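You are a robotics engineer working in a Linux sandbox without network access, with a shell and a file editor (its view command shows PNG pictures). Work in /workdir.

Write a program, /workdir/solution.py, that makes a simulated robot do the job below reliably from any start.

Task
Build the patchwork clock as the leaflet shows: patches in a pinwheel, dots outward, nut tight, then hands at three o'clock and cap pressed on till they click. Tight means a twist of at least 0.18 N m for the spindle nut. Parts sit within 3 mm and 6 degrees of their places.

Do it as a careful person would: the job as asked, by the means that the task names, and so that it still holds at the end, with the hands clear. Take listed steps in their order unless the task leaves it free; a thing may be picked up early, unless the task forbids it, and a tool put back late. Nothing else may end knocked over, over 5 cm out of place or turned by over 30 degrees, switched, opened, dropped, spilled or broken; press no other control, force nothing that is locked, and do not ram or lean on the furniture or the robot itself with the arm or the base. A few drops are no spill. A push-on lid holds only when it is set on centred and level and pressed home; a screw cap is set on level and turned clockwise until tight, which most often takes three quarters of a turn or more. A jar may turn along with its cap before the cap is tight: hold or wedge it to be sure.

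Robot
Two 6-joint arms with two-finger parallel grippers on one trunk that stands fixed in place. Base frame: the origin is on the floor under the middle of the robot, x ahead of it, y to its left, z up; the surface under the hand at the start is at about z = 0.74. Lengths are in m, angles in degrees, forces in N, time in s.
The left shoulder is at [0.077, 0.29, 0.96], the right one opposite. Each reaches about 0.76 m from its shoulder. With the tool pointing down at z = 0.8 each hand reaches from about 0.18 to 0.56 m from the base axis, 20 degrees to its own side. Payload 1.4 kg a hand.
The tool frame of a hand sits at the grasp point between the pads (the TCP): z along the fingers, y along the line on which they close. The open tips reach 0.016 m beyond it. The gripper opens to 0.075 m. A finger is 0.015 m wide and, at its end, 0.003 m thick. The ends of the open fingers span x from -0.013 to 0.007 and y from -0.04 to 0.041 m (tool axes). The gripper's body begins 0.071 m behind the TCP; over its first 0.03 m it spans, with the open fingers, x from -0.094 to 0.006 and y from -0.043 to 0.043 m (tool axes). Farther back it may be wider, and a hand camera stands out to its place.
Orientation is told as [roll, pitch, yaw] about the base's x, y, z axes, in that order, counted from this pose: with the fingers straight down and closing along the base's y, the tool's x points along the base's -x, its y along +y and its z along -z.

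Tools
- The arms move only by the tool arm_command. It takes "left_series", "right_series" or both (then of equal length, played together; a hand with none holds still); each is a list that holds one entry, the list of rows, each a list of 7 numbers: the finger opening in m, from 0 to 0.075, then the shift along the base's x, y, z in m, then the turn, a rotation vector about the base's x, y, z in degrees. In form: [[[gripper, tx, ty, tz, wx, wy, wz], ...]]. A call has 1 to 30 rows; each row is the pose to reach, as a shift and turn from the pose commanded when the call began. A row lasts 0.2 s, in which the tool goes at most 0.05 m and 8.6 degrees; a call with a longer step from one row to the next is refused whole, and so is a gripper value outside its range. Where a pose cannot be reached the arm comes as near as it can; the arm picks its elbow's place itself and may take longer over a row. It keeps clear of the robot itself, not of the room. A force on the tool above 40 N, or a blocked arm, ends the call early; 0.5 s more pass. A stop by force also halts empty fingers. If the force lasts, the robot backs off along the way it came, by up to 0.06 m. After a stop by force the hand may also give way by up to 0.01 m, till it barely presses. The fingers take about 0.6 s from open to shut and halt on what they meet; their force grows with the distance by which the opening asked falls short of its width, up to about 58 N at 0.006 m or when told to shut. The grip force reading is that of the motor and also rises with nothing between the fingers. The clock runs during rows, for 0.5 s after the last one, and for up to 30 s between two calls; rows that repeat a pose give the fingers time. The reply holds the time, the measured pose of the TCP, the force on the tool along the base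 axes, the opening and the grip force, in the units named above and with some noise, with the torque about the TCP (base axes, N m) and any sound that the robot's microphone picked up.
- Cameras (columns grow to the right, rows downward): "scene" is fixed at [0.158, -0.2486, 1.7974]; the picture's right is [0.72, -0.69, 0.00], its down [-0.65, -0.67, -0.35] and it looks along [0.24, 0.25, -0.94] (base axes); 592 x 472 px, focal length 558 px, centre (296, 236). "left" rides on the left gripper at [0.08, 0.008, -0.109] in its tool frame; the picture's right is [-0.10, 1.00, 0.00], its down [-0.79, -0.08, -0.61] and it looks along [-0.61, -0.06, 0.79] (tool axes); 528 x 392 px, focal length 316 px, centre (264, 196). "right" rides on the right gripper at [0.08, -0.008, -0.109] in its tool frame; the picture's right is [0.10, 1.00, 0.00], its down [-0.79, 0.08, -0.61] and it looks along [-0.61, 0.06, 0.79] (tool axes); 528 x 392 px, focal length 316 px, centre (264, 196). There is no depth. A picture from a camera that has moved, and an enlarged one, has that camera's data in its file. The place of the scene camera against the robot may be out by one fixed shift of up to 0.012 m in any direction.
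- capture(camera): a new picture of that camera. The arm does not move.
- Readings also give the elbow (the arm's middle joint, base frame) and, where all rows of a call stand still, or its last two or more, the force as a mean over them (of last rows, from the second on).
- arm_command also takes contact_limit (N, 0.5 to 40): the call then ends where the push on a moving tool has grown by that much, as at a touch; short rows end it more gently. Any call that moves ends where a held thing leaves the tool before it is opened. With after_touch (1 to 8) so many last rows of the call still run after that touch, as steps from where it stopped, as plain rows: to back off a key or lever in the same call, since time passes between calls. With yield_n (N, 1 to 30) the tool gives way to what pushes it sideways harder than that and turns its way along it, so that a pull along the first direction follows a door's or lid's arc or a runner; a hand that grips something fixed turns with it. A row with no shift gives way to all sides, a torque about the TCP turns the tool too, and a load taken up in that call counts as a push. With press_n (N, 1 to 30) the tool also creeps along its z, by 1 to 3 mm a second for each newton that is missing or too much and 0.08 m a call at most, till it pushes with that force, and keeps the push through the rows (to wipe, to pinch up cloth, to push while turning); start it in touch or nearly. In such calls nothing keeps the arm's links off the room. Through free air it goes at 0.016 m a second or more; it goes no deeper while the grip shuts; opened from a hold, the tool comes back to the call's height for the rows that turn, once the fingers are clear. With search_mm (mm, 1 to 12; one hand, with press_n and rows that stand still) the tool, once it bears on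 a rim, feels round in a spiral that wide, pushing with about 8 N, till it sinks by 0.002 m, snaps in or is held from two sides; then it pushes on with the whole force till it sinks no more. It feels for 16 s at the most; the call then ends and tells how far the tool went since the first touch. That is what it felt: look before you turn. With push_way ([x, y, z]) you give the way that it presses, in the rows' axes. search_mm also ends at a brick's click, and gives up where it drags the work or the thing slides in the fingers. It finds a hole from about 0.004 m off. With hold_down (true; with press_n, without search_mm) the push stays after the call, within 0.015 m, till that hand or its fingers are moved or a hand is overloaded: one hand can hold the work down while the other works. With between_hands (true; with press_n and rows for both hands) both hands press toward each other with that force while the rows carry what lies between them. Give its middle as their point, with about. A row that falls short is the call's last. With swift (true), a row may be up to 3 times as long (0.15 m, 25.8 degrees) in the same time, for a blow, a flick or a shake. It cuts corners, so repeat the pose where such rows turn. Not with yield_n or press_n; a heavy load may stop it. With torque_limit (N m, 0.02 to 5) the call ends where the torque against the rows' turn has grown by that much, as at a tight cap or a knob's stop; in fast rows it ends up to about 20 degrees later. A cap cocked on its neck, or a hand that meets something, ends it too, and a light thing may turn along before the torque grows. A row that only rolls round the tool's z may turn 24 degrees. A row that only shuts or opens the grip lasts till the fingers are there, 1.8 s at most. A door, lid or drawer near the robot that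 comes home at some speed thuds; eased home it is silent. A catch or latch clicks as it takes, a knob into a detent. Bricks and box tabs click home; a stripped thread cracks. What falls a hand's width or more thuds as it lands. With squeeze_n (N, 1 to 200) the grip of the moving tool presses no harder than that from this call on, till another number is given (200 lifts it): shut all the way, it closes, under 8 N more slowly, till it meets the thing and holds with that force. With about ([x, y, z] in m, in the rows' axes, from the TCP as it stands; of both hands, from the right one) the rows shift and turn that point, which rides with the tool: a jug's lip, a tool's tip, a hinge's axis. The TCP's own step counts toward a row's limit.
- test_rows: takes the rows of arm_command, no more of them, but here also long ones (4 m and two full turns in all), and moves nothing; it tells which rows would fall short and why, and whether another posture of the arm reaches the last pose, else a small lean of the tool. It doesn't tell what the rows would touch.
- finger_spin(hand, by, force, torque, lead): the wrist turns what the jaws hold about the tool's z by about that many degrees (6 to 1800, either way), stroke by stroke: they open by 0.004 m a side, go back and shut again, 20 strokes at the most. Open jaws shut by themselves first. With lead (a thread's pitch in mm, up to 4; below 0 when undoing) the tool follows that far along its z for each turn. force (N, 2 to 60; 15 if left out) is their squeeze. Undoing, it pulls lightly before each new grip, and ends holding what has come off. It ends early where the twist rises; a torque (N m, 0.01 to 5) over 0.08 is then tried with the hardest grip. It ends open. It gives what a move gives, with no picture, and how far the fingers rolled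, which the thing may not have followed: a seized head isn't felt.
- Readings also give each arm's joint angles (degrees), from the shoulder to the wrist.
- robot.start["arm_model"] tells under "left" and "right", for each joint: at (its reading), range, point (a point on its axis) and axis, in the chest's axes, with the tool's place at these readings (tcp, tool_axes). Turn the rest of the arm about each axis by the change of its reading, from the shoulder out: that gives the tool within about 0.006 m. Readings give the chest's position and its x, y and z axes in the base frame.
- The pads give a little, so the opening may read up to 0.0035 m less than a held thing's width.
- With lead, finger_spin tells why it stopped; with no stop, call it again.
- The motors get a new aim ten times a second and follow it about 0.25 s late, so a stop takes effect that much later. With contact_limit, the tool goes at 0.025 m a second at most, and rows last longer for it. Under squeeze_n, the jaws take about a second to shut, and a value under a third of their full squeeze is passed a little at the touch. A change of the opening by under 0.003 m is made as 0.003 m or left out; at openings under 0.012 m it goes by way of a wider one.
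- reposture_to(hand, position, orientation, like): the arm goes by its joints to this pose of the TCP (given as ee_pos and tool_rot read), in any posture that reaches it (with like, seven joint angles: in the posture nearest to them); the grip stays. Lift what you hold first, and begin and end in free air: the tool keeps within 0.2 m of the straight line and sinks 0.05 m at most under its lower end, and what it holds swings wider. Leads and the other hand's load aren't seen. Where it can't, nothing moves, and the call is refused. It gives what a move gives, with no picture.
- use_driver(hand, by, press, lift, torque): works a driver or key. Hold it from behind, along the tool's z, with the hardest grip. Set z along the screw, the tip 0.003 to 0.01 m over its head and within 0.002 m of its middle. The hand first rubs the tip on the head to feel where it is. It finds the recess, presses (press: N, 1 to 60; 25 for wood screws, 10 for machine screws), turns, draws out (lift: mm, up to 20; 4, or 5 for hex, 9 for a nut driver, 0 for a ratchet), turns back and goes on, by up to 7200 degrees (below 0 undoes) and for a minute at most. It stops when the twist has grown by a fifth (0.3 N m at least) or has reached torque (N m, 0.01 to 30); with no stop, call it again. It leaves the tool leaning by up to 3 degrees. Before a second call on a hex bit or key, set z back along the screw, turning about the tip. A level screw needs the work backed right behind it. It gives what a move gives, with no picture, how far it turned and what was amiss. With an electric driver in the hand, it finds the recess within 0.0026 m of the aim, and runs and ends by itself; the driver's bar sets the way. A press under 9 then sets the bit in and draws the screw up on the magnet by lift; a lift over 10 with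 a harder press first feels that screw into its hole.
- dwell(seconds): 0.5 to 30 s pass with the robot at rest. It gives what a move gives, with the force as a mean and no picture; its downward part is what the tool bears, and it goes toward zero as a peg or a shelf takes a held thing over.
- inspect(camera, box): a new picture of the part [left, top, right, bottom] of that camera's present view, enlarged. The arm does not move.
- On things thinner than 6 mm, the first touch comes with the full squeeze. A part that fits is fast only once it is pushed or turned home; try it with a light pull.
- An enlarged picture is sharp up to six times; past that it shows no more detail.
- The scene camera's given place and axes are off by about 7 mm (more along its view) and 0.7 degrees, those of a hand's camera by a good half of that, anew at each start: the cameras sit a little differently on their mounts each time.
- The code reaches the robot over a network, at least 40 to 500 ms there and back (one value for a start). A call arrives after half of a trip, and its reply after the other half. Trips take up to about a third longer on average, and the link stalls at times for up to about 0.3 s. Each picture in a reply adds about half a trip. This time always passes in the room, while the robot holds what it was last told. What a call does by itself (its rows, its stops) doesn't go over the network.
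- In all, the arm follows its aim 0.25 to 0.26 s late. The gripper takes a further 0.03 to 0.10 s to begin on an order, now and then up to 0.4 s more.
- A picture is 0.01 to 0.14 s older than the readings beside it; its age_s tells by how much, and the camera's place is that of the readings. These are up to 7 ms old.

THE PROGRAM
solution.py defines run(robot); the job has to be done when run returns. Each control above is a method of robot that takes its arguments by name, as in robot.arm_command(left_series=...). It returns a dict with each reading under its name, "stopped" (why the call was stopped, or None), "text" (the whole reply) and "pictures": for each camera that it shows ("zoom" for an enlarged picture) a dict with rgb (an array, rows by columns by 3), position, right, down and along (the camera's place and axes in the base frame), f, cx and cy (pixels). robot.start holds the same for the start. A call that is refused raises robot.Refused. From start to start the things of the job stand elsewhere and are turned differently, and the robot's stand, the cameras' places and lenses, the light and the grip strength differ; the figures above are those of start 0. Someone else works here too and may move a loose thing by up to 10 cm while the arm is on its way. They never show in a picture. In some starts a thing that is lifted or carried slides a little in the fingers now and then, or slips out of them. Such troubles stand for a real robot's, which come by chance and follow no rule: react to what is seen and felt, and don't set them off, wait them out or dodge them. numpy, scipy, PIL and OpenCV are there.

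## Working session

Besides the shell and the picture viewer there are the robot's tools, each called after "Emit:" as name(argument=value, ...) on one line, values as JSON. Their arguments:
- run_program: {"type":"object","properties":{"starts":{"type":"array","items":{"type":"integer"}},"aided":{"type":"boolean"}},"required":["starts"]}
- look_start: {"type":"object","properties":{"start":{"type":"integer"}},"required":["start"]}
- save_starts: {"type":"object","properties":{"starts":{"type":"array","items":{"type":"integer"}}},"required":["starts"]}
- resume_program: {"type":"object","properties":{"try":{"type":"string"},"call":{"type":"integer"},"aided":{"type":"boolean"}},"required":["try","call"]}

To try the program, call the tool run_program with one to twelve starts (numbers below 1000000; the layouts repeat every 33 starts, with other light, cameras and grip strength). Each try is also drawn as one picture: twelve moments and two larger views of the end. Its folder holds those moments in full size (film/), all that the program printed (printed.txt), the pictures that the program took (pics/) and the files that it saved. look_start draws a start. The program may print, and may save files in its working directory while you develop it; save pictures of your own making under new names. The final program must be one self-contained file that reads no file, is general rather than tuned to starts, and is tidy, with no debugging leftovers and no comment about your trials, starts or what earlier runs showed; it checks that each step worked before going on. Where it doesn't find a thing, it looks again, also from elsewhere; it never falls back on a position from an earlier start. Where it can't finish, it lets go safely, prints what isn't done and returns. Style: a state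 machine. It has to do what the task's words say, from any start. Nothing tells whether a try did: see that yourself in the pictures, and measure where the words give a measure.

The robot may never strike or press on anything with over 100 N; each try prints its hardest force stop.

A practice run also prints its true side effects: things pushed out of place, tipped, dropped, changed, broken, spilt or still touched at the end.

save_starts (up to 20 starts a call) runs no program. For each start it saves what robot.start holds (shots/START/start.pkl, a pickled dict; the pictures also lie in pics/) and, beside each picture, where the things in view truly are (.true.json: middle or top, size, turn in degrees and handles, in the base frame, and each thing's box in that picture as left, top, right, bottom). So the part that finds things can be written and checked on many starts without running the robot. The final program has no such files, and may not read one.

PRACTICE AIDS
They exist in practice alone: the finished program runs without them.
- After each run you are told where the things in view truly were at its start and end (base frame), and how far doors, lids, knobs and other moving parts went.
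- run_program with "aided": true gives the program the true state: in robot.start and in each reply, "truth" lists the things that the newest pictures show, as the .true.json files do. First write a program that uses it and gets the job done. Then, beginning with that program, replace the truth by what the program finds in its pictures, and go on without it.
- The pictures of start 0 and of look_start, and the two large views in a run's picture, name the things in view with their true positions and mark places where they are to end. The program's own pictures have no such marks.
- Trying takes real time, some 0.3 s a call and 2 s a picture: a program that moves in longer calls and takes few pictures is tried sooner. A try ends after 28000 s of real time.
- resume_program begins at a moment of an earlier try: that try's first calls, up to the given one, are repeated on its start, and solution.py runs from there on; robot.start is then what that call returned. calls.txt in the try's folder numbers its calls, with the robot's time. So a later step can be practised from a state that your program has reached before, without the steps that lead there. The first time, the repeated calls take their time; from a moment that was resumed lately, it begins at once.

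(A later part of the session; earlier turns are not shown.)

```bash
cd /workdir; cat src/g_job.py | head -420
```

```text
from f_plan import *  #DEV


# ---------------------------------------------------------------- the job

ASTRAY, ASKEW, TRUE = range(3)
SQUEEZE = 50
MOST_ATTEMPTS = 24
MOST_TROUBLES = 50
MOST_STROKES = 45
STIFF_TWIST = 0.12
TIGHT_READING = 0.42  # N m; the reading holds up to 0.2 N m of the wrist's own friction
# Views are told by the camera's distance and the tool's swing, roll and pitch.
SEARCH_VIEWS = [(240, 0, 0, 0), (240, 0, 0, -20), (240, 55, 0, 0), (240, -55, 0, 0), (240, 0, 0, 40)]
REVIEW_VIEWS = [(240, 0, 0, -15), (240, 70, 0, -5), (240, -70, 0, -5)]
CALIBRATION_VIEWS = [(330, 0, 0, 0), (280, 55, 8, 10), (290, 80, -12, -5), (270, 5, 0, 25),
                     (280, -55, -8, 10), (290, -80, 12, -5)]


class Job:
    """A state machine: each state is a method that does one step and returns the next state."""

    def __init__(self, robot):
        self.robot, self.bench = robot, Bench()
        self.arms = [Arm(robot, "left"), Arm(robot, "right")]
        self.arm = self.arms[0]     # the arm at work; the other one is parked
        self.part = None            # the part whose turn it is
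        self.choice = None          # what the planner chose for the present step
        self.sighted = None         # the part's pose as the working arm sees it
        self.held = None            # the part's pose in the tool's frame while it is gripped
        self.depth_error = 0.0      # how much farther from the camera it is than it seems
        self.ledge = None           # the height over its seat that it is about to pass
        self.clock = None           # the clock's pose as the working arm saw it last
        self.review_due = False     # whether the seated parts have to be checked before the next one is taken
        self.misses = self.troubles = self.strokes = 0

    def run(self, state):
        while state:
            checkpoint(self, state)  #DEV
            try:
                state = state()
            except (Trouble, self.robot.Refused) as trouble:
                note("TROUBLE", trouble)  #DEV
                print(f"While in state '{state.__name__}': {trouble}")
                self.troubles += 1
                state = self.recover if self.troubles < MOST_TROUBLES + 5 else self.report

    # Moving about

    def use(self, arm):
        """Parks the other arm if it was at work."""
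        if self.arm is not arm:
            self.travel(self.arm.rest)
        self.arm = arm

    def arm_for(self, place):
        return self.arm if self.arm.side * place[1] > -40 else self.arms[int(place[1] < 0)]

    def rising(self, q):
        """Joint angles from q upward until the gripper and its load clear everything on the table."""
        arm, path = self.arm, [q]
        corners = gripper_corners(arm.width)
        if self.held is not None:
            corners = np.r_[corners, apply(self.held, self.part.shape.corners)]
        for _ in range(20):
            tool = arm.tool_at(path[-1])
            points = apply(tool, corners)
            apart = 0 if self.bench.clock is None else norm((points - self.bench.clock[:3, 3])[:, :2], axis=1)
            lack = (np.interp(apart, (130, 200), (TABLE + 112, TABLE + 65)) - points[:, 2]).max()
            if lack < 2:
                break
            rise = min(lack, 20)
            q = arm.joints_for(shifted(tool, rise * Z))
            if q is None:
                q = path[-1] + np.eye(6)[1] * rise / jacobian(arm.side, path[-1], tool[:3, 3])[2, 1]
            path.append(q)
        return path

    def rise(self):
        path = self.rising(self.arm.q)[1:]
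        if path:
            self.arm.glide(path)

    def travel(self, goal):
        if goal is None:
            raise Trouble("a pose is out of reach")
        up, down = self.rising(self.arm.q), self.rising(goal)
        across = [self.rising(q)[-1] for q in self.arm.spaced(up[-1], down[-1:], 34, 6)]
        self.arm.glide(up[1:] + across + down[-2::-1], 38)
        self.arm.synchronise()

    def steer(self, measure, tolerance, tries=14):
        """Corrects the arm until measure() gives a point and an error within the tolerance."""
        tolerance = np.array(tolerance, float)
        for ease in np.linspace(-0.6, 3.3, tries).clip(1):
            point, error = measure()
            note("  steer", error)  #DEV
            if (np.abs(error) < ease * tolerance).all():
                return
            self.arm.correct(point, error, tolerance)
        raise Trouble(f"the {self.arm.name} arm does not get to where it should")

    def tip_error(self, goal):
        """The point between the fingertips, and its step to where it is at a pose of the tool."""
        return self.arm.tips, step_between(self.arm.tool @ pose(p=TIPS), goal @ pose(p=TIPS))

    def steer_on_clock(self, goal, tolerance):
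        """Takes the tool by sight to a pose in the clock's frame."""
        def measure():
            self.see_clock()
            return self.tip_error(self.clock @ goal)

        self.steer(measure, tolerance)

    def look_at(self, arm, target, *how):
        q = viewpoint(arm, np.array(target, float), *how)
        if q is not None:
            self.use(arm)
            if self.held is None:
                arm.opening = WIDE_OPEN
            self.travel(q)
        return q is not None

    def let_go(self, opening, way):
        self.arm.ease_off()
        self.arm.open_to(opening)
        self.held = None
        self.arm.line_to(shifted(self.arm.tool, way), 6, free=False)

    # Seeing at close range

    def see_held(self, slack=1.0):
        """Checks that the part is still in the fingers, and notes how it sits there."""
        arm, part = self.arm, self.part
        if arm.width < width_across(part, inv(self.held)) - 7:
            raise Trouble(f"the {part.name} is not in the fingers")
        part.last_seen = arm.tool[:3, 3]
        fit = self.bench.close_look(arm, part, arm.tool @ self.held, slack + 0.5)
        pivot = pose(p=apply(self.held, part.hub))
        enough = 0.7 if angle(self.held[:3, 2], (arm.mount @ fit.T)[:3, 2]) > 6 else 0.45
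        for swing in (20, -20, 40, -40, 60, -60, 80, -80):
            if fit.score < enough:
                T = arm.tool @ pivot @ pose(ry(swing)) @ inv(pivot) @ self.held
                fit = better(fit, followed(fit.view, part.shape, T, 8, (6, 10)))
        note("  held", fit.score, fit.share_seen, step_between(self.held, arm.mount @ fit.T), "w", arm.width)  #DEV
        if fit.score < 0.35:
            raise Trouble(f"the {part.name} does not sit in the fingers as it should")
        held = part.turned_like(arm.mount @ fit.T, self.held)
        if part.shape.bladed and not fit.shows_blade:
            note("  blade unseen")  #DEV
            held = held @ pose(rz(yaw_of(inv(held) @ self.held)))
        sight, slip = arm.mount[:3, :3] @ unit(fit.T[:3, 3]), apply(held, part.hub) - apply(self.held, part.hub)
        believable = math.inf if slack > 1 else 0.15 + 2 * norm(np.cross(sight, slip))
        self.held = shifted(held, sight * (np.clip(slip @ sight, -believable, believable) - slip @ sight))

    def see_clock(self):
        """Notes the clock's pose as the working arm's camera sees it now."""
        view = self.arm.look()
        if self.held is not None:
            view.gripper = view.gripper + self.part.shape.hulls(inv(self.arm.mount) @ self.held)
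        fit = self.bench.track_clock(view)
        if not fit:
            self.bench.clock_lost = True
            raise Trouble("the clock is not where it was")
        self.clock = fit.in_room

    def see_seated(self, part, seat):
        """Looks at a seat; gives the part's fit there and how well it sits."""
        fit, into_clock = self.bench.close_look(self.arm, part, self.clock @ seat, 4), inv(self.clock)
        keep("seated " + part.name, view=fit.view, T=fit.T, clock=self.clock, seat=seat)  #DEV
        T = part.turned_like(into_clock @ fit.in_room, seat)
        seen = max(fit.score, fit.body_score) > 0.4 and not fit.lacks_print
        there = seen and part.sits(T, seat, apply(into_clock, self.arm.camera[:3, 3]))
        # The nut drags the square round a little, so until then the square has to be the truer.
        most_turn = 2.5 if part.kind == "square" and not self.strokes else 5
        true = fit.score > 0.4 and abs(yaw_of(inv(seat) @ T)) < most_turn
        note("RESULT", part.name, there and true, fit.score, fit.share_seen, step_between(seat, T))  #DEV
        return fit, (TRUE if true else ASKEW) if there else ASTRAY

    def locked(self, part):
        """Whether a part cannot be set right any more: it has clicked on, lies under the nut or gives no more."""
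        return part.fastenings > (0 if part.kind in SNAPPING else 2) or part.kind == "square" and self.strokes > 0

    def see_nut(self):
        """The height of the nut on the spindle."""
        part = self.part
        T = self.clock @ pose(p=Z * np.clip(part.T[2, 3] - self.clock[2, 3], 19, 27))
        fit = self.bench.close_look(self.arm, part, T, 6)
        if fit.score < 0.35:
            raise Trouble("the nut is not on the spindle")
        seen, eye = apply(inv(self.clock), np.array([fit.in_room[:3, 3], self.arm.camera[:3, 3]]))
        sight = seen - eye
        height = seen[2] - sight[2] * (seen[:2] @ sight[:2]) / (sight[:2] @ sight[:2])
        note("  nut", fit.score, seen, height, tilt_of(inv(self.clock) @ fit.in_room), "clock", self.clock[:3, 3], yaw_of(self.clock))  #DEV
        part.lies_at(self.clock @ pose(p=height * Z))
        return height

    def unconfirmed(self, seats):
        """Looks at the clock from several sides; gives those of some parts that have to be seated anew."""
        grades = {part: ASKEW if part.fastenings > 2 or part.kind == "square" and self.strokes else ASTRAY
                  for part in seats}
        for arm, how in itertools.product(sorted(self.arms, key=lambda arm: arm is not self.arm), REVIEW_VIEWS):
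            doubtful = [part for part in seats if grades[part] < TRUE]
            if doubtful and self.look_at(arm, self.bench.clock[:3, 3] + 20 * Z, *how):
                self.see_clock()
                grades.update({part: max(grades[part], self.see_seated(part, seats[part])[1]) for part in doubtful})
        for part in seats:
            part.askew = grades[part] == ASKEW and self.locked(part)
        return [part for part in seats if grades[part] < TRUE and not part.askew]

    def seek_clock(self, arm):
        places = [] if self.bench.clock is None else [self.bench.clock[:2, 3]]
        places += itertools.product((450, 570, 330), (50, 200, -100))
        for swing, place in itertools.product((0, 40), places):
            if self.look_at(arm, (*place, CLOCK_FLOOR), 350, swing) and self.bench.find_clock(arm.look()):
                return
        raise Trouble("the clock is nowhere to be seen")

    def as_mapped(self, T):
        """A pose that is seen on the clock, freed of the arm's own error."""
        return self.bench.clock @ inv(self.clock) @ T

    def seat_error(self):
        """The step of the held part's foot to its seat, in the clock's frame."""
        foot = pose(p=Z * self.part.foot)
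        here = inv(self.clock) @ shifted(self.arm.tool @ self.held, self.depth_error * self.sight())
        return step_between(here @ foot, self.part.turned_like(self.choice.T, here) @ foot)

    def foot(self):
        return apply(self.arm.tool @ self.held, Z * self.part.foot)

    def finger_gap(self):
        """How far the fingertips are above the square and the patches."""
        return apply(inv(self.clock) @ self.arm.tool, gripper_corners(self.arm.width))[:, 2].min() - FACE_TOP

    def sight(self):
        return unit(self.foot() - self.arm.camera[:3, 3])

    # States: getting to know the bench

    def begin(self):
        for arm in self.arms:
            arm.synchronise()
            arm.glide([arm.rest])
        return self.calibrate

    def calibrate(self):
        """Learns each camera's mount from its fingers, and the joints' offsets from views of the clock."""
        bench, sightings = self.bench, []
        for arm in self.arms:
            self.seek_clock(arm)
            nominal, tips = inv(arm.mount), []
            for how in CALIBRATION_VIEWS:
                if self.look_at(arm, bench.clock[:3, 3], *how):
                    view = arm.look()
                    clock = bench.find_clock(view)
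                    if clock:
                        bench.note_tab(clock)
                        sightings.append((arm, arm.q, clock.T))
                    view.blockers = []
                    fingers = Fit(view, fingers_shape(arm.width), nominal, 8, (6, 0.2))
                    if fingers.score > 0.6:
                        tips.append(fingers.T[:3, 3])
                        arm.mount = inv(pose(nominal[:3, :3], np.median(tips, axis=0)))
            note("mount", len(tips), np.median(tips, axis=0) - nominal[:3, 3], np.std(tips, axis=0))  #DEV
        misfit = fit_offsets(self.arms, sightings)
        quarters = bench.tab_votes.argmax()
        arm, q, T = sightings[-1]
        bench.clock = levelled(arm.tool_at(q) @ arm.mount @ T) @ pose(rz(90 * quarters))
        bench.tab_votes = np.roll(bench.tab_votes, -quarters)
        note("calibrated", len(sightings), misfit, bench.tab_votes, bench.clock[:3, 3], yaw_of(bench.clock))  #DEV
        if misfit > 14 + 3 * self.troubles or bench.tab_votes[0] < bench.tab_votes[1:].max() + 1:
            raise Trouble("the views of the clock do not agree")
        return self.survey

    def survey(self):
        """Maps the boards and the parts on either side of the clock."""
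        bench = self.bench
        for arm, ahead in itertools.product(reversed(self.arms), (70, -120, -20)):
            if self.look_at(arm, bench.clock[:3, 3] + (ahead, 230 * arm.side, -20), 340):
                bench.note_boards(arm.look())
        bench.map_boards()
        for (arm, board), ahead in itertools.product(zip(self.arms, bench.slabs), (-20, -125, 60)):
            if self.look_at(arm, board.T[:3, 3] + ahead * X, 320):
                bench.scan(arm)
        dump_world(self)  #DEV
        return self.choose

    # States: taking a part

    def choose(self):
        """Takes up the leaflet's next step."""
        last, part = self.part, self.bench.next_part()
        self.part = part
        if part is None:
            return self.review
        self.review_due |= last is not None and last.kind != part.kind and part.kind in ("patch", "nut", "hand")
        part.attempts += 1
        note("PART", part.name, part.attempts)  #DEV
        if part.attempts > MOST_ATTEMPTS or self.troubles > MOST_TROUBLES:
            return self.finish
        return self.find if part.T is None else self.verify

    def find(self):
        """Searches the table for the part, beginning where it was last known to be."""
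        part, bench = self.part, self.bench
        last = part.last_seen
        if last is None:
            last = bench.slabs[{"patch": 0, "hand": 2}.get(part.kind, 1)].T[:3, 3]
        grid = np.array(list(itertools.product((230, 360, 490, 620), (-450, -280, -100, 100, 280, 450))))
        grid = grid[np.argsort(norm(grid - last[:2], axis=1))]
        looks = [(last[:2], how) for how in SEARCH_VIEWS]
        looks += [(place, (300, swing)) for swing in (0, 45) for place in grid]
        for place, how in looks:
            if self.look_at(self.arm_for(place), (*place, TABLE + 10), *how):
                bench.scan(self.arm, part)
                if part.T is not None:
                    return self.verify
        print(f"The {part.name} is nowhere to be seen.")
        part.searches += 1
        return self.choose if part.searches < 3 else self.finish

    def verify(self):
        """Looks from other sides at a part whose sighting is doubtful."""
        part = self.part
        for how in SEARCH_VIEWS:
            place = apply(part.T, part.shape.middle)
            if part.belief < FAIR and self.look_at(self.arm_for(place), place, *how):
                self.bench.identify(self.arm, place, [part], True)
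        part.belief = max(part.belief, FAIR)
        return self.plan

    def plan(self):
        """Decides what has to be done with the part where it is."""
        part, bench = self.part, self.bench
        if self.review_due:
            return self.review
        if part is not bench.next_part():
            return self.choose
        seat = bench.seat_near(part)
        if seat is not None and not self.unconfirmed({part: seat}):
            part.T, part.seat = None, seat
            return self.choose
        if seat is not None and part.kind == "strip" and bench.seated("patch"):
            self.choice = Planner(bench, self.arms, part).tamping(seat)
            return self.tamp
        if part.kind == "nut" and bench.threaded(part, part.T) and part.T[2, 3] < bench.clock[2, 3] + 36:
            return self.regrip
        self.choice = Planner(bench, self.arms, part).first_grasp()
        tell_choice(self, "plan", self.choice, part.T)  #DEV
        if self.choice.arm:
            return self.approach
        self.choice = Planner(bench, self.arms, part).touching()
        if self.choice.arm is None or bench.threaded(part, part.T):
            bench.doubt(part)
            raise Trouble(f"there is no way to take the {part.name}")
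        return self.slide

    def slide(self):
        """Draws a part that cannot be taken where it lies to a better place, under the shut fingertips."""
        arm, part, tool = self.choice.arm, self.part, self.choice.T
        way = Planner(self.bench, self.arms, part).way_free()
        self.use(arm)
        arm.opening = WIDE_OPEN
        part.failed_grasps.append((arm.name, inv(part.T) @ tool))
        self.travel(arm.joints_for(shifted(tool, way_out(tool))))
        fit = self.bench.close_look(arm, part, part.T, 14, (6, 6))
        note("slide", arm.name, way, fit.score, fit.body_score, tool[:3, 2], arm.q, step_between(part.T, fit.in_room))  #DEV
        if min(fit.score, fit.body_score) < 0.6:
            self.bench.doubt(part)
            raise Trouble(f"the {part.name} is not where it was")
        tool = shifted(tool, apply(fit.in_room, part.hub) - apply(part.T, part.hub) + 5 * Z)
        arm.open_to(self.choice.opening)
        self.steer(lambda: self.tip_error(tool), (1.5, 1.5, 2, 4, 4, 4))
        arm.sink(arm.tips, 6, 4)
        arm.rub(np.linspace(0, way, 13), arm.tips, 4)
        part.lose()
        self.rise()
        return self.choose

    def approach(self):
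        """Hovers over the part and checks that it, and what lies round it, are where they were."""
        part, bench, choice = self.part, self.bench, self.choice
        arm, planned, tool = choice.arm, part.T, part.T @ choice.T
        self.use(arm)
        arm.opening = choice.opening if bench.over_clock(planned[:3, 3], 30) else WIDE_OPEN
        part.failed_grasps.append((arm.name, choice.T))
        self.travel(arm.joints_for(shifted(tool, way_out(tool))))
        fit = right_way_up(bench.close_look(arm, part, planned, 14, (6, 6)))
        if fit.score < 0.45 or fit.body_score < 0.3:
            bench.doubt(part)
            bench.scan(arm, part)
            self.rise()
            return self.choose
        self.sighted, threaded = part.turned_like(fit.in_room, planned), bench.threaded(part, planned)
        if bench.over_clock(planned[:3, 3]):
            self.see_clock()
            part.lies_at(bench.rested(part, self.as_mapped(self.sighted)))
            if bench.mistaken(part, part.T):
                bench.doubt(part)
                raise Trouble(f"another part was taken for the {part.name}")
        else:
            bench.recheck_round(arm, part, self.sighted)
        change = step_between(planned, part.T)
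        crowding, _ = Planner(bench, self.arms, part).room(part.T @ choice.T, width_across(part, choice.T),
                                                           way_out(tool))
        note("approach", fit.score, change, step_between(part.T, self.sighted), crowding)  #DEV
        moved_off = norm(change[:3]) > 10 or norm(change[3:]) > 12 or threaded != bench.threaded(part, part.T)
        if moved_off or crowding > choice.cost + 2:
            self.rise()
            return self.choose
        return self.pick

    def pick(self):
        """Lowers the open fingers round the part by sight, grips it and lifts it."""
        arm, part, grasp = self.arm, self.part, self.choice.T
        rise, R, threaded = way_out(part.T @ grasp), part.T[:3, :3], self.bench.threaded(part, part.T)
        hub = apply(self.sighted, part.hub)

        def goal(share):
```

```bash
cd /workdir; cat src/g_job.py | tail -n +421
```

```text
            lying = rz(yaw_of(self.sighted @ inv(part.T))) @ R
            return shifted(pose(lying, apply(self.sighted, part.hub) - lying @ part.hub) @ grasp, rise * share)

        def measure(share):
            fit = self.bench.close_look(arm, part, self.sighted, 2, (2, 1.5))
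            if fit.score < 0.5:
                fit = self.bench.close_look(arm, part, self.sighted, 9 if share else 4)
            if fit.score > FAIR and angle(fit.in_room[:3, 2], R[:, 2]) > 25:
                raise Trouble(f"the {part.name} has tipped over")
            if fit.score > 0.4 and norm(apply(fit.in_room, part.hub) - hub) < 14:
                self.sighted = part.turned_like(fit.in_room, part.T)
            elif share:
                raise Trouble(f"the {part.name} is not where it was")
            return self.tip_error(goal(share))

        above = (apply(part.T, part.body)[:, 2].max() - apply(part.T @ grasp, 16 * Z)[2] + 7) / rise[2]
        arm.opening = self.choice.opening
        arm.line_to(goal(above))
        self.steer(lambda: measure(above), (1.5, 1.5, 3, 2, 2, 2))
        arm.line_to(goal(0.08), 6, free=False)
        self.steer(lambda: measure(0), (1, 1, 0.9, 2.5, 2.5, 1.5))
        self.held = part.clamped(inv(arm.tool) @ self.sighted, grasp[:3, 1])
        self.depth_error, self.misses = 0.0, 0
        part.lose()
        arm.grip(SQUEEZE)
        if threaded:
            self.choice = replace(self.choice, T=part.seats[0])
            self.see_held(4)
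            self.see_clock()
            return self.align
        part.fastenings = 0
        arm.line_to(shifted(arm.tool, 0.8 * rise), free=False)
        self.see_held(4)
        part.failed_grasps.pop()
        return self.carry

    def carry(self):
        """Decides from the way the part sits in the fingers whether it can go to its seat."""
        planner, grasp = Planner(self.bench, self.arms, self.part), inv(self.held)
        seating, detour = planner.seating(self.arm, grasp), RELAY_COST * (1 + self.part.relays)
        seating.cost += planner.unfitness(grasp)
        tell_choice(self, "seating", seating, None)  #DEV
        if seating.cost > (planner.seatable[0][0] if planner.seatable else 0) + detour:
            self.choice = planner.staging(self.arm, grasp)
            tell_choice(self, "staging", self.choice, None)  #DEV
            if self.choice.arm is None:
                self.choice = planner.righting(self.arm, grasp)
                tell_choice(self, "righting", self.choice, None)  #DEV
            if self.choice.cost + detour < seating.cost:
                return self.set_down
        if seating.cost == math.inf:
            raise Trouble(f"there is nowhere to put the {self.part.name}")
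        self.choice = seating
        return self.bring

    def set_down(self):
        """Sets the part on the table, to be taken again in a better way."""
        arm, part, place = self.arm, self.part, self.choice.T
        tool = place @ inv(self.held)
        tool[2, 3] += max(0, TABLE + 0.5 - apply(tool, gripper_corners(arm.width))[:, 2].min())
        rise = way_out(tool)
        self.travel(arm.joints_for(shifted(tool, rise)))
        if arm.empty:
            raise Trouble(f"the {part.name} is not in the fingers")
        part.last_seen = tool[:3, 3]
        arm.line_to(shifted(tool, 10 * Z), 8, free=False)
        arm.line_to(shifted(tool, -7 * Z), 3, free=False)
        landed = arm.tool @ self.held
        note("set down", step_between(place, landed), arm.force)  #DEV
        self.let_go(self.choice.opening, rise)
        if tilt_of(place) < 1:
            part.lies_at(pose(rz(yaw_of(landed)), (*landed[:2, 3], place[2, 3])))
        part.relays += 1
        return self.choose

    # States: putting it in its place

    def bring(self):
        """Carries the part to a pose over its seat, clear of the spindle."""
        hover = self.bench.clock @ self.part.above(self.choice.T) @ inv(self.held)
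        self.travel(self.arm.joints_for(hover))
        self.see_held(4)
        self.see_clock()
        change = step_between(hover, self.bench.clock @ self.part.above(self.choice.T) @ inv(self.held))
        if norm(change[:3]) > 15 or norm(change[3:]) > 7:
            raise Trouble(f"the clock has moved, or the {self.part.name} has slid in the fingers")
        self.see_held(1.2)
        return self.align

    def align(self):
        """Steers the part by sight to just above the next ledge that it has to pass."""
        arm, part, seat = self.arm, self.part, self.choice.T
        hover, eased, caught, before = 1.5, 0.0, 0, math.inf
        hunch = rz(137 * self.misses) @ X * 0.5 * math.sqrt(max(self.misses - 2, 0))
        for _ in range(40):
            error = self.seat_error()
            self.ledge, play = part.next_ledge(-error[2])
            gap, drift = -error[2] - self.ledge, arm.sinking(self.foot()) @ self.clock[:3, :3] * (1, 1, 0)

            def way_to(gap):
                lead = drift * min(gap + play - 0.3, hover + 1.5)
                return error[:3] + (part.above(seat, self.ledge + gap) - seat)[:3, 3] - lead + hunch

            aside, far = norm(way_to(gap)), max(gap - hover - 1.5, 0)
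            note("  seat", error, "ledge", self.ledge, "gap", gap, "aside", aside, "F", arm.force)  #DEV
            if norm(error[3:5]) > 9:
                raise Trouble(f"the {part.name} has turned in the fingers")
            if gap < -PASSED:
                return self.lower
            allowed = 0.25 + play / 3 + eased + 0.15 * far
            aligned = aside < allowed and np.abs(error[3:]).max() < 1.1 + allowed
            if aligned and not far or part.kind == "nut" and -error[2] < part.ledges[-1][0] - 0.7:
                return self.insert
            eased += 0.04 * (not far)
            caught, before = (caught + 1) * (abs(aside - before) < 0.1 * aside), aside
            if caught > 1 and not far:
                hover = min(max(hover, gap) + 0.6, 3.5)
            error[:3] = way_to(max(0.3 * gap if aligned else gap + 1.2 * (caught > 0 and far > 0), hover))
            slack, tilt = 0.6 * allowed, 0.7 if gap > 6 else 1.2
            arm.correct(self.foot(), (error.reshape(2, 3) @ self.clock[:3, :3].T).ravel(),
                        np.array([slack, slack, 0.9 + far / 6, tilt, tilt, 0.8]), gap > 0.5 and caught < 2)
            if caught or gap < 0.5:
                self.see_held()
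            self.see_clock()
        raise Trouble(f"the {part.name} does not come into line with its seat")

    def insert(self):
        """Lets the part sink past the ledge; if it lands on it, that tells the error of its seen depth."""
        part, gap = self.part, -self.seat_error()[2] - self.ledge
        if self.arm.sink(self.foot(), max(gap, 1), 2) < gap + PASSED + 0.7:
            self.arm.sink(self.foot(), 0, 5 if part.on_spindle else 3)
        self.see_held()
        self.see_clock()
        gap = -self.seat_error()[2] - self.ledge
        note("  insert", self.seat_error(), "gap", gap, "depth", self.depth_error, "sight", self.sight() @ self.bench.clock[:3, :3])  #DEV
        if part.kind == "nut" and self.ledge + gap < part.ledges[-1][0] + (1 if self.misses else -0.6):
            return self.screw
        on_bevel = not part.on_spindle and -PASSED < self.ledge + gap - part.ledges[-1][0] < 0.3
        if gap > -PASSED or on_bevel:
            self.misses += 1
            self.depth_error -= 0.7 * np.clip(gap, -2, 2) / self.sight()[2] * part.on_spindle
            if self.misses > 9:
                raise Trouble(f"the {part.name} does not go in")
        return self.wiggle if on_bevel else self.align

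    def wiggle(self):
        """Works in a tenon that has caught on the edge of its pocket."""
        way = self.clock[:3, :2] @ self.seat_error()[:2]
        self.arm.rub([way, *way + at_height(circle(0.7, 8), 0), way], self.foot(), 3)
        self.arm.sink(self.foot(), 0, 3)
        self.see_held()
        self.see_clock()
        note("  wiggle", way, self.seat_error())  #DEV
        return self.align

    def lower(self):
        """Slides the part down its pocket or its step of the spindle, turning it true."""
        part, before, clock = self.part, math.inf, self.clock
        low_enough = 3.5 if part.kind in FASTENED else 0.8
        for _ in range(8):
            error = self.seat_error()
            note("  lower", error)  #DEV
            height, turn_needed = -error[2], error[5]
            dragging = norm(step_between(clock, self.clock)) > 7
            stuck = self.arm.clicked and part.shape.bladed or part.fastenings or dragging
            if stuck or (height < low_enough or height > before - 0.4) and abs(turn_needed) < 1.2:
                break
            self.arm.correct(self.foot(), np.r_[-self.clock[:3, 2] * max(height - 4, 0), 0, 0, turn_needed],
                             np.array([0.3, 0.3, 0.5, 1, 1, 0.8]), False)
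            self.arm.sink(self.foot(), 1, 4)
            self.see_held()
            self.see_clock()
            before = height
        return {"nut": self.screw, "hand": self.click, "cap": self.click}.get(part.kind, self.release)

    def tamp(self):
        """Brings the shut fingers over a strip that has tipped up between the patches."""
        arm, part = self.choice.arm, self.part
        part.fastenings += 1
        if arm is None:
            return self.choose
        hover = shifted(self.choice.T, HOVER * Z)
        self.use(arm)
        arm.opening = self.choice.opening
        self.travel(arm.joints_for(self.bench.clock @ hover))
        self.steer_on_clock(hover, (3, 3, 4, 3, 3, 4))
        return self.shove if part.fastenings % 2 else self.rock

    def shove(self):
        """Pushes the strip inward by its raised outer end; the fingers pass over it as it drops."""
        arm, seat = self.arm, self.bench.seat_near(self.part)
        self.steer_on_clock(self.choice.T, (1.5, 1.5, 1, 3, 3, 4))
        arm.line_to(shifted(arm.tool, -np.ptp(SHOVING) * (self.clock @ seat)[:3, 0]), 3, free=False)
        note("  shoved", apply(inv(self.clock @ seat), apply(arm.tool, (0, 0, 15.8))))  #DEV
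        arm.sink(arm.tips, 4, 4)
        self.rise()
        return self.choose

    def rock(self):
        """Presses the strip's inner end down, and rubs on it so that its tenon finds the pocket."""
        arm = self.arm
        above = shifted(self.choice.T, -9 * arm.sinking(arm.tips) @ self.clock[:3, :3])
        self.steer_on_clock(above, (1.5, 1.5, 2, 3, 3, 4))
        arm.sink(arm.tips, 8, 4)
        seat = self.clock @ self.bench.seat_near(self.part)
        note("  tamped", apply(inv(seat), apply(arm.tool, (6.5, 0, 15.8))))  #DEV
        oval = (apply(seat, at_height(circle(1, 12) * RUBBING_OVAL, 0)) - arm.tips) * (1, 1, 0)
        arm.rub([*np.linspace(0, oval[-1], 6), *oval, *oval, oval.mean(0)], arm.tips, 4)
        self.rise()
        return self.choose

    def screw(self):
        """Turns the nut by one stroke of the wrist, or until it grows stiff; one that binds early is not forced."""
        arm, hub = self.arm, apply(self.arm.tool @ self.held, self.part.hub)
        nearly_down = apply(inv(self.clock), self.foot())[2] < FACE_TOP + 4
        self.strokes += 1
        note("  finger gap", self.finger_gap(), "height", apply(inv(self.clock), self.foot())[2])  #DEV
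        if self.finger_gap() < 2.5:
            return self.regrip
        try:
            arm.bear_along(arm.circling(hub, 6, 40) or [arm.q], hub, 4, torque_limit=STIFF_TWIST)
        except Stopped:
            note("stroke stopped", self.strokes, arm.q, arm.torque)  #DEV
            return self.tighten if nearly_down else self.regrip
        note("stroke", self.strokes, arm.q, "lag", arm.aim - arm.q, arm.force, arm.torque, "w", arm.width, "dp", apply(arm.tool @ self.held, self.part.hub) - hub)  #DEV
        return self.regrip

    def regrip(self):
        """Lets go of the nut, turns the wrist back and takes hold again by sight."""
        part = self.part
        if self.held is not None:
            part.lies_at(self.arm.tool @ self.held)
            self.let_go(50, 10 * Z)
        if self.strokes > MOST_STROKES:
            return self.finish
        self.choice = min((longest_stroke(arm, part, part.T[:3, 3]) for arm in self.arms),
                          key=lambda choice: choice.cost + 4 * (choice.arm is not self.arm))
        arm, grasp = self.choice.arm, self.choice.T
        if arm is None:
            raise Trouble("the nut is out of reach")
        self.use(arm)
        arm.opening = self.choice.opening
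        self.travel(arm.joints_for(shifted(grasp, part.T[:3, 3] + STROKE_HOVER * Z)))
        self.see_clock()
        height = self.see_nut()
        goal = pose(rz(-yaw_of(self.clock)), height * Z) @ grasp
        arm.line_to(self.clock @ goal, 6, free=False)
        self.steer_on_clock(goal, (1.2, 1.2, 0.9, 2.5, 2.5, 6))
        self.held, self.choice.T = inv(arm.tool) @ self.clock @ pose(p=height * Z), part.seats[0]
        self.held[1, 3] = self.depth_error = 0.0
        part.lose()
        arm.grip(SQUEEZE)
        return self.screw

    def tighten(self):
        """Turns the nut on in small steps, bearing down so that the clock stays put, until the twist is enough."""
        arm, hub = self.arm, apply(self.arm.tool @ self.held, self.part.hub)
        twists = []
        for q in arm.circling(hub, 2, 30):
            arm.bear_along([q], hub, 11)
            twists.append(arm.twist)
            if self.finger_gap() < 0.3:
                break
            note("  tighten", arm.q[5], arm.twist, "lag", arm.aim - arm.q, arm.force, "w", arm.width, "gap", self.finger_gap())  #DEV
            if arm.twist > TIGHT_READING + 0.08 or np.greater(twists, TIGHT_READING).sum() > 2:
                self.part.fastenings += 1
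                return self.release
            if len(twists) > 9 and max(twists[-4:]) < 2 * STIFF_TWIST:
                return self.screw
        return self.regrip

    def click(self):
        """Presses harder and harder until the part is heard to snap on."""
        for force in (10, 18, 25, 31):
            if not self.arm.clicked:
                self.arm.sink(self.foot(), 1, force)
                note("  click", force, self.arm.clicked, self.seat_error())  #DEV
        return self.release

    def release(self):
        """Lets go, and checks from above that the part sits in its place."""
        arm, part = self.arm, self.part
        part.fastenings += arm.clicked and part.kind in SNAPPING
        left_at = inv(self.clock) @ arm.tool @ self.held
        self.let_go(self.choice.opening, 20 * Z)
        self.rise()
        arm.open_to(WIDE_OPEN)
        self.see_clock()
        fit, grade = self.see_seated(part, self.choice.T)
        if grade == TRUE and (part.fastenings or part.kind not in FASTENED):
            part.seat = self.choice.T
            return self.choose
        fit = max(fit, self.bench.close_look(arm, part, self.clock @ left_at, 4), key=by_score)
        if max(fit.score, fit.body_score) > 0.45 or part.fastenings:
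            part.lies_at(self.as_mapped(fit.in_room), 1.0 if part.fastenings else fit.score + 0.25)
        return self.choose

    # States: troubles and the end

    def recover(self):
        """Brings the arm clear after a step has failed, and picks up the work again."""
        arm, part, bench = self.arm, self.part, self.bench
        if not bench.slabs:
            return self.calibrate if self.troubles < 8 else self.finish
        if self.held is not None and arm.empty:
            self.held = None
            arm.open_to(self.choice.opening)
        if self.held is not None and bench.threaded(part, arm.tool @ self.held):
            return self.release
        self.rise()
        if bench.clock_lost:
            self.seek_clock(arm)
        if self.held is None:
            if part is not None and part.seat is None and not (part.kind == "strip" and part.fastenings):
                part.lose()
            self.review_due = True
            return self.choose
        part.attempts += 1
        try:
            self.see_held(8)
            if part.attempts % 4 and self.troubles < MOST_TROUBLES:
                return self.carry
        except Trouble:
            self.held = part.clamped(shifted(self.held, TIPS - apply(self.held, part.hub)), self.held[1, :3])
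        self.choice = Planner(bench, self.arms, part).righting(arm, inv(self.held))
        return self.set_down if self.choice.arm else self.finish

    def review(self):
        """Checks every seated part once more; those that are out of place are seated anew."""
        bench = self.bench
        astray = self.unconfirmed({part: part.seat for part in bench.parts if part.seat is not None})
        for part in astray:
            part.lies_at(bench.clock @ part.seat)
        self.review_due = False
        return self.choose if self.part else self.finish

    def finish(self):
        """Parks the arm, after laying on the table anything that it still holds."""
        arm = self.arm
        self.travel(arm.rest)
        if self.held is not None:
            points = np.r_[gripper_corners(arm.width), apply(self.held, self.part.shape.corners)]
            height = apply(arm.tool, points)[:, 2].min() - TABLE
            arm.line_to(shifted(arm.tool, -height * Z), 8, free=False)
            self.let_go(WIDE_OPEN, height * Z)
        return self.report

    def report(self):
        undone = [part.name for part in self.bench.parts if part.seat is None or part.askew]
        print("Not done: " + ", ".join(undone) + "." if undone else "The clock is built.")


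def run(robot):
    job = Job(robot)
    job.run(job.begin)
```

```bash
cd /workdir; cat src/e_world.py
```

```text
from d_arm import *  #DEV


# ---------------------------------------------------------------- the parts and the bench

SNAPPING = ("hand", "cap")
FASTENED = ("nut", *SNAPPING)
PASSED = 1.6  # how far below a ledge a part must be seen to count as past it
POCKET_LEDGES = {"strip": [(6.0, 0.4)], "patch": [(8.4, 1.2), (6.0, 0.4)]}
FAIR, SURE = 0.72, 0.8  # the scores from which a sighting is acted on, and is not doubted
TUMBLED = 52.0  # the tilt from which a part has to be set upright first
PLAY = {"patch": np.array([0.5, 0.5, 0.15, 0.3, 0.3, 1.2]), "nut": np.array([0.2, 0.2, 0.4, 3, 3, 90])}


class Part:
    """A part, where it is (None while that is unknown) and how it is gripped and seated."""

    def __init__(self, kind, name, shape, seats, tips, hole=0.0, symmetry=360):
        self.kind, self.name, self.shape = kind, name, shape
        self.seats = seats          # poses in the clock's frame, any of which will do
        self.tips = tips            # height of the fingertips over its origin
        self.symmetry = symmetry    # the turn after which it looks the same; 0 if it is round
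        self.on_spindle = hole > 0
        # The heights over its seat at which it can catch on the way down, each with the play it has there.
        self.ledges = [(top - seats[0][2, 3], hole - radius) for top, radius in SPINDLE_STEPS
                       if 0 < hole - radius < (5 if top == SPINDLE_TOP else 2.5)] or POCKET_LEDGES[kind]
        self.body = shape.pieces[-1].corners
        self.hub = self.body.mean(0)
        self.foot = shape.corners[:, 2].min()
        self.T = self.seat = self.last_seen = None
        self.belief, self.askew, self.failed_grasps = 0.0, False, []
        self.attempts = self.searches = self.relays = self.fastenings = 0

    def above(self, seat, height=None):
        """A pose on the way down to a seat; without a height, one that is clear of the spindle."""
        if height is None:
            height = SPINDLE_TOP + 16 - seat[2, 3] - self.foot
        return shifted(seat, height * Z + unit(seat[:3, 3] * (1, 1, 0)) * np.clip(height / 2 - 5, 0, 8))

    def next_ledge(self, height):
        return next((ledge for ledge in self.ledges if ledge[0] < height + PASSED), self.ledges[-1])

    def sits(self, T, seat, eye):
        """Whether a pose that is seen from a point, both in the clock's frame, is that of a seat but for its turn."""
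        shift, sight = (T - seat)[:3, 3], unit(T[:3, 3] - eye)
        shift -= sight * np.clip(shift @ sight, -3, 3)
        return (np.abs(shift) < (1.8, 1.8, 1.2)).all() and tilt_of(T) < (13 if self.on_spindle else 3.5)

    def clamped(self, T, way):
        """What becomes of a pose in the tool's frame when the fingers shut, roughly some way in the part's frame."""
        by_rim = self.kind in FASTENED and abs(way[2]) < 0.8
        across = unit(way * (1, 1, 0)) if by_rim else np.sign(way) * (np.abs(way) == np.abs(way).max())
        R = turn_onto(T[:3, :3] @ across, Y) @ T[:3, :3]
        return pose(R, apply(T, self.hub) * (1, 0, 1) - R @ self.hub)

    def lies_at(self, T, belief=1.0):
        self.T, self.seat, self.belief = T, None, belief

    def lose(self):
        if self.T is not None:
            self.last_seen = self.T[:3, 3]
        self.lies_at(None, 0.0)

    def resting_rotations(self, tumbled):
        if tumbled:
            leans = [rx(90), rx(180)]
            if self.symmetry == 360:
                leans += [rx(-90), rx(135), rx(-135), ry(90), ry(-90), ry(18), ry(-18), rx(18), rx(-18)]
        elif self.kind == "hand":
            leans = [rx(a) for a in (0, 40, -40, 90, -90, 180)] + [ry(20), ry(-25)]
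        else:
            leans = [rx(a) for a in ((0, 43, -43) if self.kind == "strip" else (0,))]
        return [rz(yaw) @ lean for lean in leans for yaw in range(0, 360 if tumbled else self.symmetry or 1, 10)]

    def turned_like(self, T, other):
        """Of the poses that look the same as T, the one nearest to another."""
        yaw = yaw_of(inv(T) @ other)
        return T @ pose(rz(yaw - wrap(yaw, self.symmetry) if self.symmetry else yaw))

    def upright(self, T):
        """The square and the nut are alike on both faces; a round part is taken to lean along its x."""
        if self.kind in ("square", "nut") and T[2, 2] < 0:
            T = T @ pose(rx(180), 2 * self.shape.middle)
        return T if self.symmetry else T @ pose(rz(math.atan2(T[2, 1], T[2, 0]) / DEG))


def parts_in_order():
    def seats(x, y, z, yaws):
        return [pose(rz(yaw), rz(yaw) @ (x, y, z)) for yaw in yaws]

    quarters, all_round = range(0, 360, 90), range(0, 360, 15)
    return [
        Part("square", "centre square", square_shape(), seats(0, 0, 0, np.add(quarters, 1.5)), 10, 5.65, 90),
        *[Part("strip", f"strip {i + 1}", strip_shape(), seats(PITCH, 0, 0, quarters), 1.5) for i in range(4)],
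        *[Part("patch", f"{colour} patch", patch_shape(colour), seats(PITCH, PITCH, 0, [-90 * i]), 9.5)
          for i, colour in enumerate(("red", "teal", "yellow", "blue"))],
        Part("nut", "nut", nut_shape(), seats(0, 0, 18, all_round), 2, 5.53, 0),
        Part("hand", "hour hand", hand_shape(8.95, 3.88, 32.3, 6.37, 45.85), seats(0, 0, 29, [-90]), 1.5, 3.84),
        Part("hand", "minute hand", hand_shape(7.95, 2.85, 48, 3.9, 67.8), seats(0, 0, 39, [0]), 1.5, 2.86),
        Part("cap", "cap", cap_shape(), seats(0, 0, 49, all_round), 1.5, 1.85, 0),
    ]


class Slab:
    """A level board or bar on which parts lie."""

    def __init__(self, T, half):
        self.T, self.half = T, np.array(half, float)
        across = [np.linspace(-half, half, int(half / 2) + 1) for half in self.half]
        self.skin = apply(T, at_height(np.array(list(itertools.product(*across))), 0))

    def level(self, points, margin):
        inside = (np.abs(apply(inv(self.T), points)[:, :2]) < self.half + margin).all(1)
        return np.where(inside, self.T[2, 3], TABLE)


class Bench:
    """What is known of the things on the table."""

    CELLS = np.mgrid[150:750:2.0, -550:600:2.0, TABLE + 6:TABLE + 7].T[0].swapaxes(0, 1)
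    TAB = at_height(np.array(list(itertools.product((97, 101), (-10, -7, 7, 10)))), -7)

    def __init__(self):
        self.parts, self.clock_shape = parts_in_order(), clock_shape()
        self.clock, self.clock_lost, self.tab_votes = None, True, np.zeros(4)
        self.slabs, self.board_edges = [], np.zeros((2, *self.CELLS.shape[:2]), np.float32)
        self.false_alarms = []

    def bodies(self, but, clock=None):
        """The shapes and poses of the known things but one; the clock may be supposed to be at another pose."""
        clock = self.clock if clock is None else clock
        things = [(part.shape, part.T if part.seat is None else clock @ part.seat) for part in self.parts]
        return [(shape, T) for shape, T in things + [(self.clock_shape, clock)] if T is not None and shape is not but]

    def hulls(self, but, near, clock=None):
        return [hull for shape, T in self.bodies(but, clock) if norm(T[:3, 3] - near) < 150 for hull in shape.hulls(T)]

    def obstacles(self, but=None):
        return np.vstack([apply(T, shape.skin) for shape, T in self.bodies(but)] + [slab.skin for slab in self.slabs])

    def level(self, points, margin=0.0):
        return np.max([np.full(len(points), TABLE)] + [slab.level(points, margin) for slab in self.slabs], axis=0)

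    def over_clock(self, point, margin=0.0):
        return np.abs(apply(inv(self.clock), point)[:2]).max() < 82 + margin

    def near_leaflet(self, points):
        """The leaflet leans back behind the parts board."""
        return (points[:, 0] > self.slabs[1].T[0, 3] + 200 + 0.25 * (points[:, 2] - TABLE)).any()

    def past_leaflet(self, point):
        """How far a point lies past the line from which a thing that is seen there may be a picture in the leaflet."""
        x, y, _ = point - (self.slabs[0].T + self.slabs[1].T)[:3, 3] / 2
        return max(x - 165, 0) * (abs(y) < 250)

    def next_part(self):
        """The leaflet's next part; of the strips, one that may be lying in the others' way comes first."""
        loose = [part for part in self.parts if part.seat is None]
        if loose and loose[0].kind == "strip":
            return min((part for part in loose if part.kind == "strip"),
                       key=lambda part: (part.searches, -2 if part.T is None else -int(self.over_clock(part.T[:3, 3]))))
        return next(iter(loose), None)

    def seated(self, kind):
        return [part for part in self.parts if part.seat is not None and part.kind == kind]

    def free_seats(self, part):
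        taken = [other.seat for other in self.seated("strip") if part.kind == "strip"]
        return [seat for seat in part.seats if all(norm(seat[:3, 3] - T[:3, 3]) > 10 for T in taken)]

    def seat_near(self, part):
        """The free seat in which a part may be sitting already, if any."""
        T = inv(self.clock) @ part.T
        if part.fastenings or part.kind not in FASTENED:
            return next((seat for seat in self.free_seats(part) if norm((seat - T)[:3, 3]) < 8), None)
        return None

    def threaded(self, part, T):
        """Whether the spindle goes through the part at a pose."""
        x, y, z = apply(inv(self.clock), T[:3, 3])
        return part.on_spindle and math.hypot(x, y) < part.body[:, 0].max() - 1 and z < SPINDLE_TOP - 1

    # The clock

    def clock_fit(self, view, clock, slack):
        """Fits the clock near a pose; the patches and the nut that sit on it count within their play."""
        T, seated = inv(view.camera) @ clock, [part for part in self.parts if part.seat is not None]
        things = [(self.clock_shape, np.eye(4), np.zeros(6))]
        things += [(part.shape, part.seat, PLAY[part.kind]) for part in seated if part.kind in PLAY]
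        views = [view.behind(self.hulls(shape, clock[:3, 3], clock)) for shape, _, _ in things]
        for reach in (slack, 2)[:len(things)]:
            fits = [Fit(seen, shape, T @ seat, reach, (reach, 2)) for seen, (shape, seat, _) in zip(views, things)]
            shown = [(fit, play) for fit, (_, _, play) in zip(fits, things) if fit.share_seen > 0.05]
            T = fused(T, [(fit, play) for fit, play in shown if fit.score > 0.5])
        show("clock", *fits)  #DEV
        fits[0].T, fits[0].score = T, np.median([fit.score for fit, _ in shown] or 0)
        return fits[0]

    def adopt_clock(self, fits):
        fit = max((fit for fit in fits if fit.score > 0.55), key=by_score, default=None)
        if fit:
            self.clock, self.clock_lost = levelled(fit.in_room), False
        return fit

    def track_clock(self, view):
        """Looks for the clock where it is thought to be, then anywhere, then on rings round that place."""
        def on_ring(radius, count, slack=5):
            return self.adopt_clock([self.clock_fit(view, shifted(self.clock, shift), slack)
                                     for shift in at_height(circle(radius, count), 0)])

        return on_ring(0, 1, 3) or self.find_clock(view) or on_ring(8, 6) or on_ring(17, 12) or on_ring(26, 18)

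    def find_clock(self, view):
        """Looks for the clock anywhere in a view; it is taken to have turned as little as can be."""
        yaw = 0 if self.clock is None else yaw_of(self.clock)
        return self.adopt_clock(self.clock_fit(view, T @ pose(rz(90 * round(wrap(yaw - yaw_of(T)) / 90))), 4)
                                for T in clock_guesses(view))

    def note_tab(self, fit):
        for quarter in range(4):
            points = apply(fit.in_room @ pose(rz(90 * quarter)), self.TAB)
            self.tab_votes[quarter] += (fit.view.shows(points) * (fit.view.colour_at("red", points) - 0.4)).mean()

    # The boards

    def note_boards(self, view):
        cells = self.CELLS.reshape(-1, 3)
        image = sample(view.image, view.project(apply(inv(view.camera), self.CELLS))) + 10
        rays = unit(apply(inv(view.camera), cells))
        clock = self.clock_shape.pieces[-1].moved(inv(view.camera) @ self.clock)
        seen = (view.shows(cells) & np.isinf(clock.entry(rays, 3))).reshape(image.shape[:2])
        seen = cv2.erode(seen.astype(np.uint8), np.ones((5, 5), np.uint8))
        self.board_edges += edge_field(np.log(image[..., 0]) - 0.7 * np.log(image[..., 2]), seen, 0.02), seen

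    def map_boards(self):
        """The patch board lies left of the clock; the parts board, with a bar along its near side, right of it."""
        edges, looks = self.board_edges
        field = cv2.GaussianBlur(edges / (cv2.dilate(looks, np.ones((5, 5))) + 0.5), (0, 0), 0.8)
        middles, self.slabs = self.CELLS[80:-80, 80:-80], []
        from_clock = middles - self.clock[:3, 3]
        for half, side in ((100, 1), (115, -1)):
            found = []
            for yaw in range(-20, 21):
                outline = rectangle(half, half) @ rz(yaw)[:2, :2].T / 2 + 80
                drawn = cv2.fillConvexPoly(np.zeros((161, 161), np.float32),
                                           np.rint(outline[:, ::-1] * 8).astype(np.int32), 1, shift=3)
                match = cv2.matchTemplate(field, drawn, cv2.TM_CCORR)
                match *= (from_clock[..., 1] * side > 80) & (np.abs(from_clock).max(2) > half + 55)
                found.append((match.max(), yaw, tuple(middles.reshape(-1, 3)[match.argmax()])))
            _, yaw, middle = max(found)
            self.slabs.append(Slab(pose(rz(yaw), middle), (half, half)))
            note("board", max(found)[0], yaw, np.array(middle))  #DEV
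        self.slabs.append(Slab(self.slabs[1].T @ pose(p=(-95, 0, 7)), (11, 101)))

    # The loose parts

    def scan(self, arm, wanted=None):
        """Checks the things that an arm's camera shows, and looks there for the missing ones."""
        view = arm.look()
        eye = view.camera[:3, 3]
        if view.shows(apply(self.clock, RIM_DOTS)).sum() >= 4 and angle(eye - self.clock[:3, 3], Z) < 62:
            self.track_clock(view)
        for part in self.parts:
            if part.T is not None and view.shows(apply(part.T, part.shape.corners)).all():
                behind = view.behind(self.hulls(part.shape, part.T[:3, 3]))
                fit = followed(behind, part.shape, part.T, 12)
                if fit.score < 0.4 and fit.share_seen > 0.8 and angle(eye - part.T[:3, 3], Z) < 65:
                    note("lost", part.name, fit.score)  #DEV
                    part.lose()
        for colour in dict.fromkeys(part.shape.colour for part in self.sought()):
            tumbled = wanted is not None and wanted.shape.colour == colour
            area = np.prod(np.ptp(self.sought(colour)[0].shape.corners, axis=0)[:2])
            places = [place for place in spots(view, colour, TABLE + 14, 0.07 * area, 2.5 * area)
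                      if on_bench(place) and self.past_leaflet(place) < 45 and not self.explained(view, place, colour)]
            for place in sorted(places, key=self.past_leaflet)[:6]:
                raised = eye + (place - eye) * (CLOCK_FLOOR + 22 - eye[2]) / (place[2] - eye[2])
                for spot in [raised] * int(self.over_clock(raised, 10)) + [place]:
                    if self.sought(colour) and not self.explained(view, spot, colour):
                        self.identify(arm, spot, self.sought(colour), tumbled)
        show("scan", view=view)  #DEV

    def close_look(self, arm, part, T, slack, spread=(4, 4)):
        """Fits a part near a pose in an enlarged picture."""
        view = arm.zoom(apply(T, part.shape.corners), 6 + slack).behind(self.hulls(part.shape, T[:3, 3]))
        fit = followed(view, part.shape, T, slack, spread)
        if fit.score < 0.55 or fit.body_score < 0.3 or slack > 2:
            fit = polished(fit)
        show(part.name, fit)  #DEV
        return fit

    def recheck_round(self, arm, part, sighted):
        """Maps a part and its neighbours anew; the shift that they have in common is the arm's own error."""
        seen = {part: sighted}
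        for other in self.parts:
            if other is not part and other.T is not None:
                T = shifted(other.T, (sighted - part.T)[:3, 3])
                corners = apply(T, other.shape.corners)
                if norm(corners - sighted[:3, 3], axis=1).min() < 60 and arm.shows(corners).mean() > 0.7:
                    fit = self.close_look(arm, other, T, 5)
                    if fit.score > 0.55:
                        seen[other] = other.turned_like(fit.in_room, T)
                    elif fit.score < 0.3 and fit.share_seen > 0.7:
                        note("lost near", other.name, fit.score)  #DEV
                        other.lose()
        drift = np.median([(T - each.T)[:3, 3] for each, T in seen.items()], axis=0)
        for each, T in seen.items():
            each.T = self.rested(each, shifted(T, -drift))

    def sought(self, colour=None):
        """The parts that are missing or in doubt, the most doubtful first."""
        return sorted((part for part in self.parts if part.seat is None and part.belief < SURE
                       and colour in (None, part.shape.colour)), key=lambda part: part.belief)

    def explained(self, view, place, colour):
        """Whether a spot of colour belongs to a thing that is known already."""
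        hulls = [Hull(apply(T, shape.corners)) for shape, T in self.bodies(self.clock_shape)
                 if shape.colour == colour or not self.over_clock(T[:3, 3])]
        hulls += self.clock_shape.hulls(self.clock)[:1]
        into_camera = inv(view.camera)
        ray = unit(apply(into_camera, place))[None]
        return np.isfinite(first_hit([hull.moved(into_camera) for hull in hulls], ray, 2))[0]

    def identify(self, arm, place, candidates, tumbled):
        """Takes a close look at a place and records the candidate that lies there, if any."""
        view = arm.zoom(place[None], 0.75 * max(part.shape.span for part in candidates) + 6)
        found = []
        for part in {part.shape.span: part for part in reversed(candidates)}.values():
            behind = view.behind(self.hulls(part.shape, place))
            for lean in {False, tumbled}:
                starts = guesses(view, part.shape, place, part.resting_rotations(lean))
                fits = [Fit(behind, part.shape, T, 3) for T in starts[:8 if lean or part.kind == "hand" else 3]]
                fit = max(fits, key=lambda fit: fit.score + 2 * self.credit(part, fit))
                if fit.score > 0.3:
                    fit = polished(right_way_up(fit))
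                    found.append((self.credit(part, fit) - 0.05 * lean, fit, part))
                    keep(f"identify {part.name} {lean}", view=fit.view, T=fit.T, belief=found[-1][0], index=self.parts.index(part))  #DEV
                    note("identify", part.name, lean, fit.score, fit.body_score, fit.share_seen, found[-1][0], fit.in_room[:3, 3], tilt_of(fit.in_room))  #DEV
        belief, fit, part = max(found, key=lambda entry: entry[0], default=(0, None, None))
        show("identify " + candidates[0].name, *[fit] if fit else [], view=view)  #DEV
        if belief > 0.5 and belief > part.belief + 0.08:
            part.lies_at(self.rested(part, part.upright(fit.in_room)), belief)

    def credit(self, part, fit):
        """A fit's score, lessened by what speaks against the part lying so."""
        T, place = fit.in_room, fit.in_room[:3, 3]
        height = apply(T, part.shape.corners)[:, 2].min() - TABLE
        highest = 62 + 25 * self.threaded(part, T) if self.over_clock(place, 10) else 22
        edge_on = part.kind in ("nut", "hand") and part.shape.edge_on(fit.T)
        faint = part.kind == "hand" and fit.standout < 0.25 and not fit.outlines_blade
        hidden = fit.share_seen < (0.45 if part.searches else 0.7)
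        if not -14 < height < highest or edge_on or faint or hidden or self.mistaken(part, T):
            return 0.0
        alarms = sum(kind == part.kind and norm((place - other)[:2]) < 25 for kind, other in self.false_alarms)
        propped = tilt_of(T) > TUMBLED and abs(wrap(tilt_of(T), 90)) > 10
        doubts = min(alarms, 2) + propped + 2 * fit.lacks_print + self.past_leaflet(place) / 15
        return min(fit.score, fit.body_score + 0.2) - 0.1 * doubts

    def mistaken(self, part, T):
        """Whether another part of the same colour is known to be where a part seems to be."""
        return any(shape.colour == part.shape.colour
                   and shape.pieces[-1].distance(apply(inv(other) @ T, part.hub[None]))[0] < 3
                   for shape, other in self.bodies(part.shape))

    def doubt(self, part):
        """Drops a part from the map, and notes that its place may have been a false alarm."""
        self.false_alarms.append((part.kind, part.T[:3, 3]))
        part.lose()

    def rested(self, part, T):
        """A seen pose, moved up or down until the part rests on what is under it."""
        if tilt_of(T) < (10 if part.kind == "cap" else 4):
            T = pose(turn_onto(T[:3, 2], Z) @ T[:3, :3], T[:3, 3])
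        if self.over_clock(T[:3, 3], 10):
            return T
        points = apply(T, part.shape.skin)
        rises = [(self.level(points, margin) - points[:, 2]).max() for margin in (-5, 5)]
        return shifted(T, Z * np.clip(np.clip(0, *rises), -7, 14))
```

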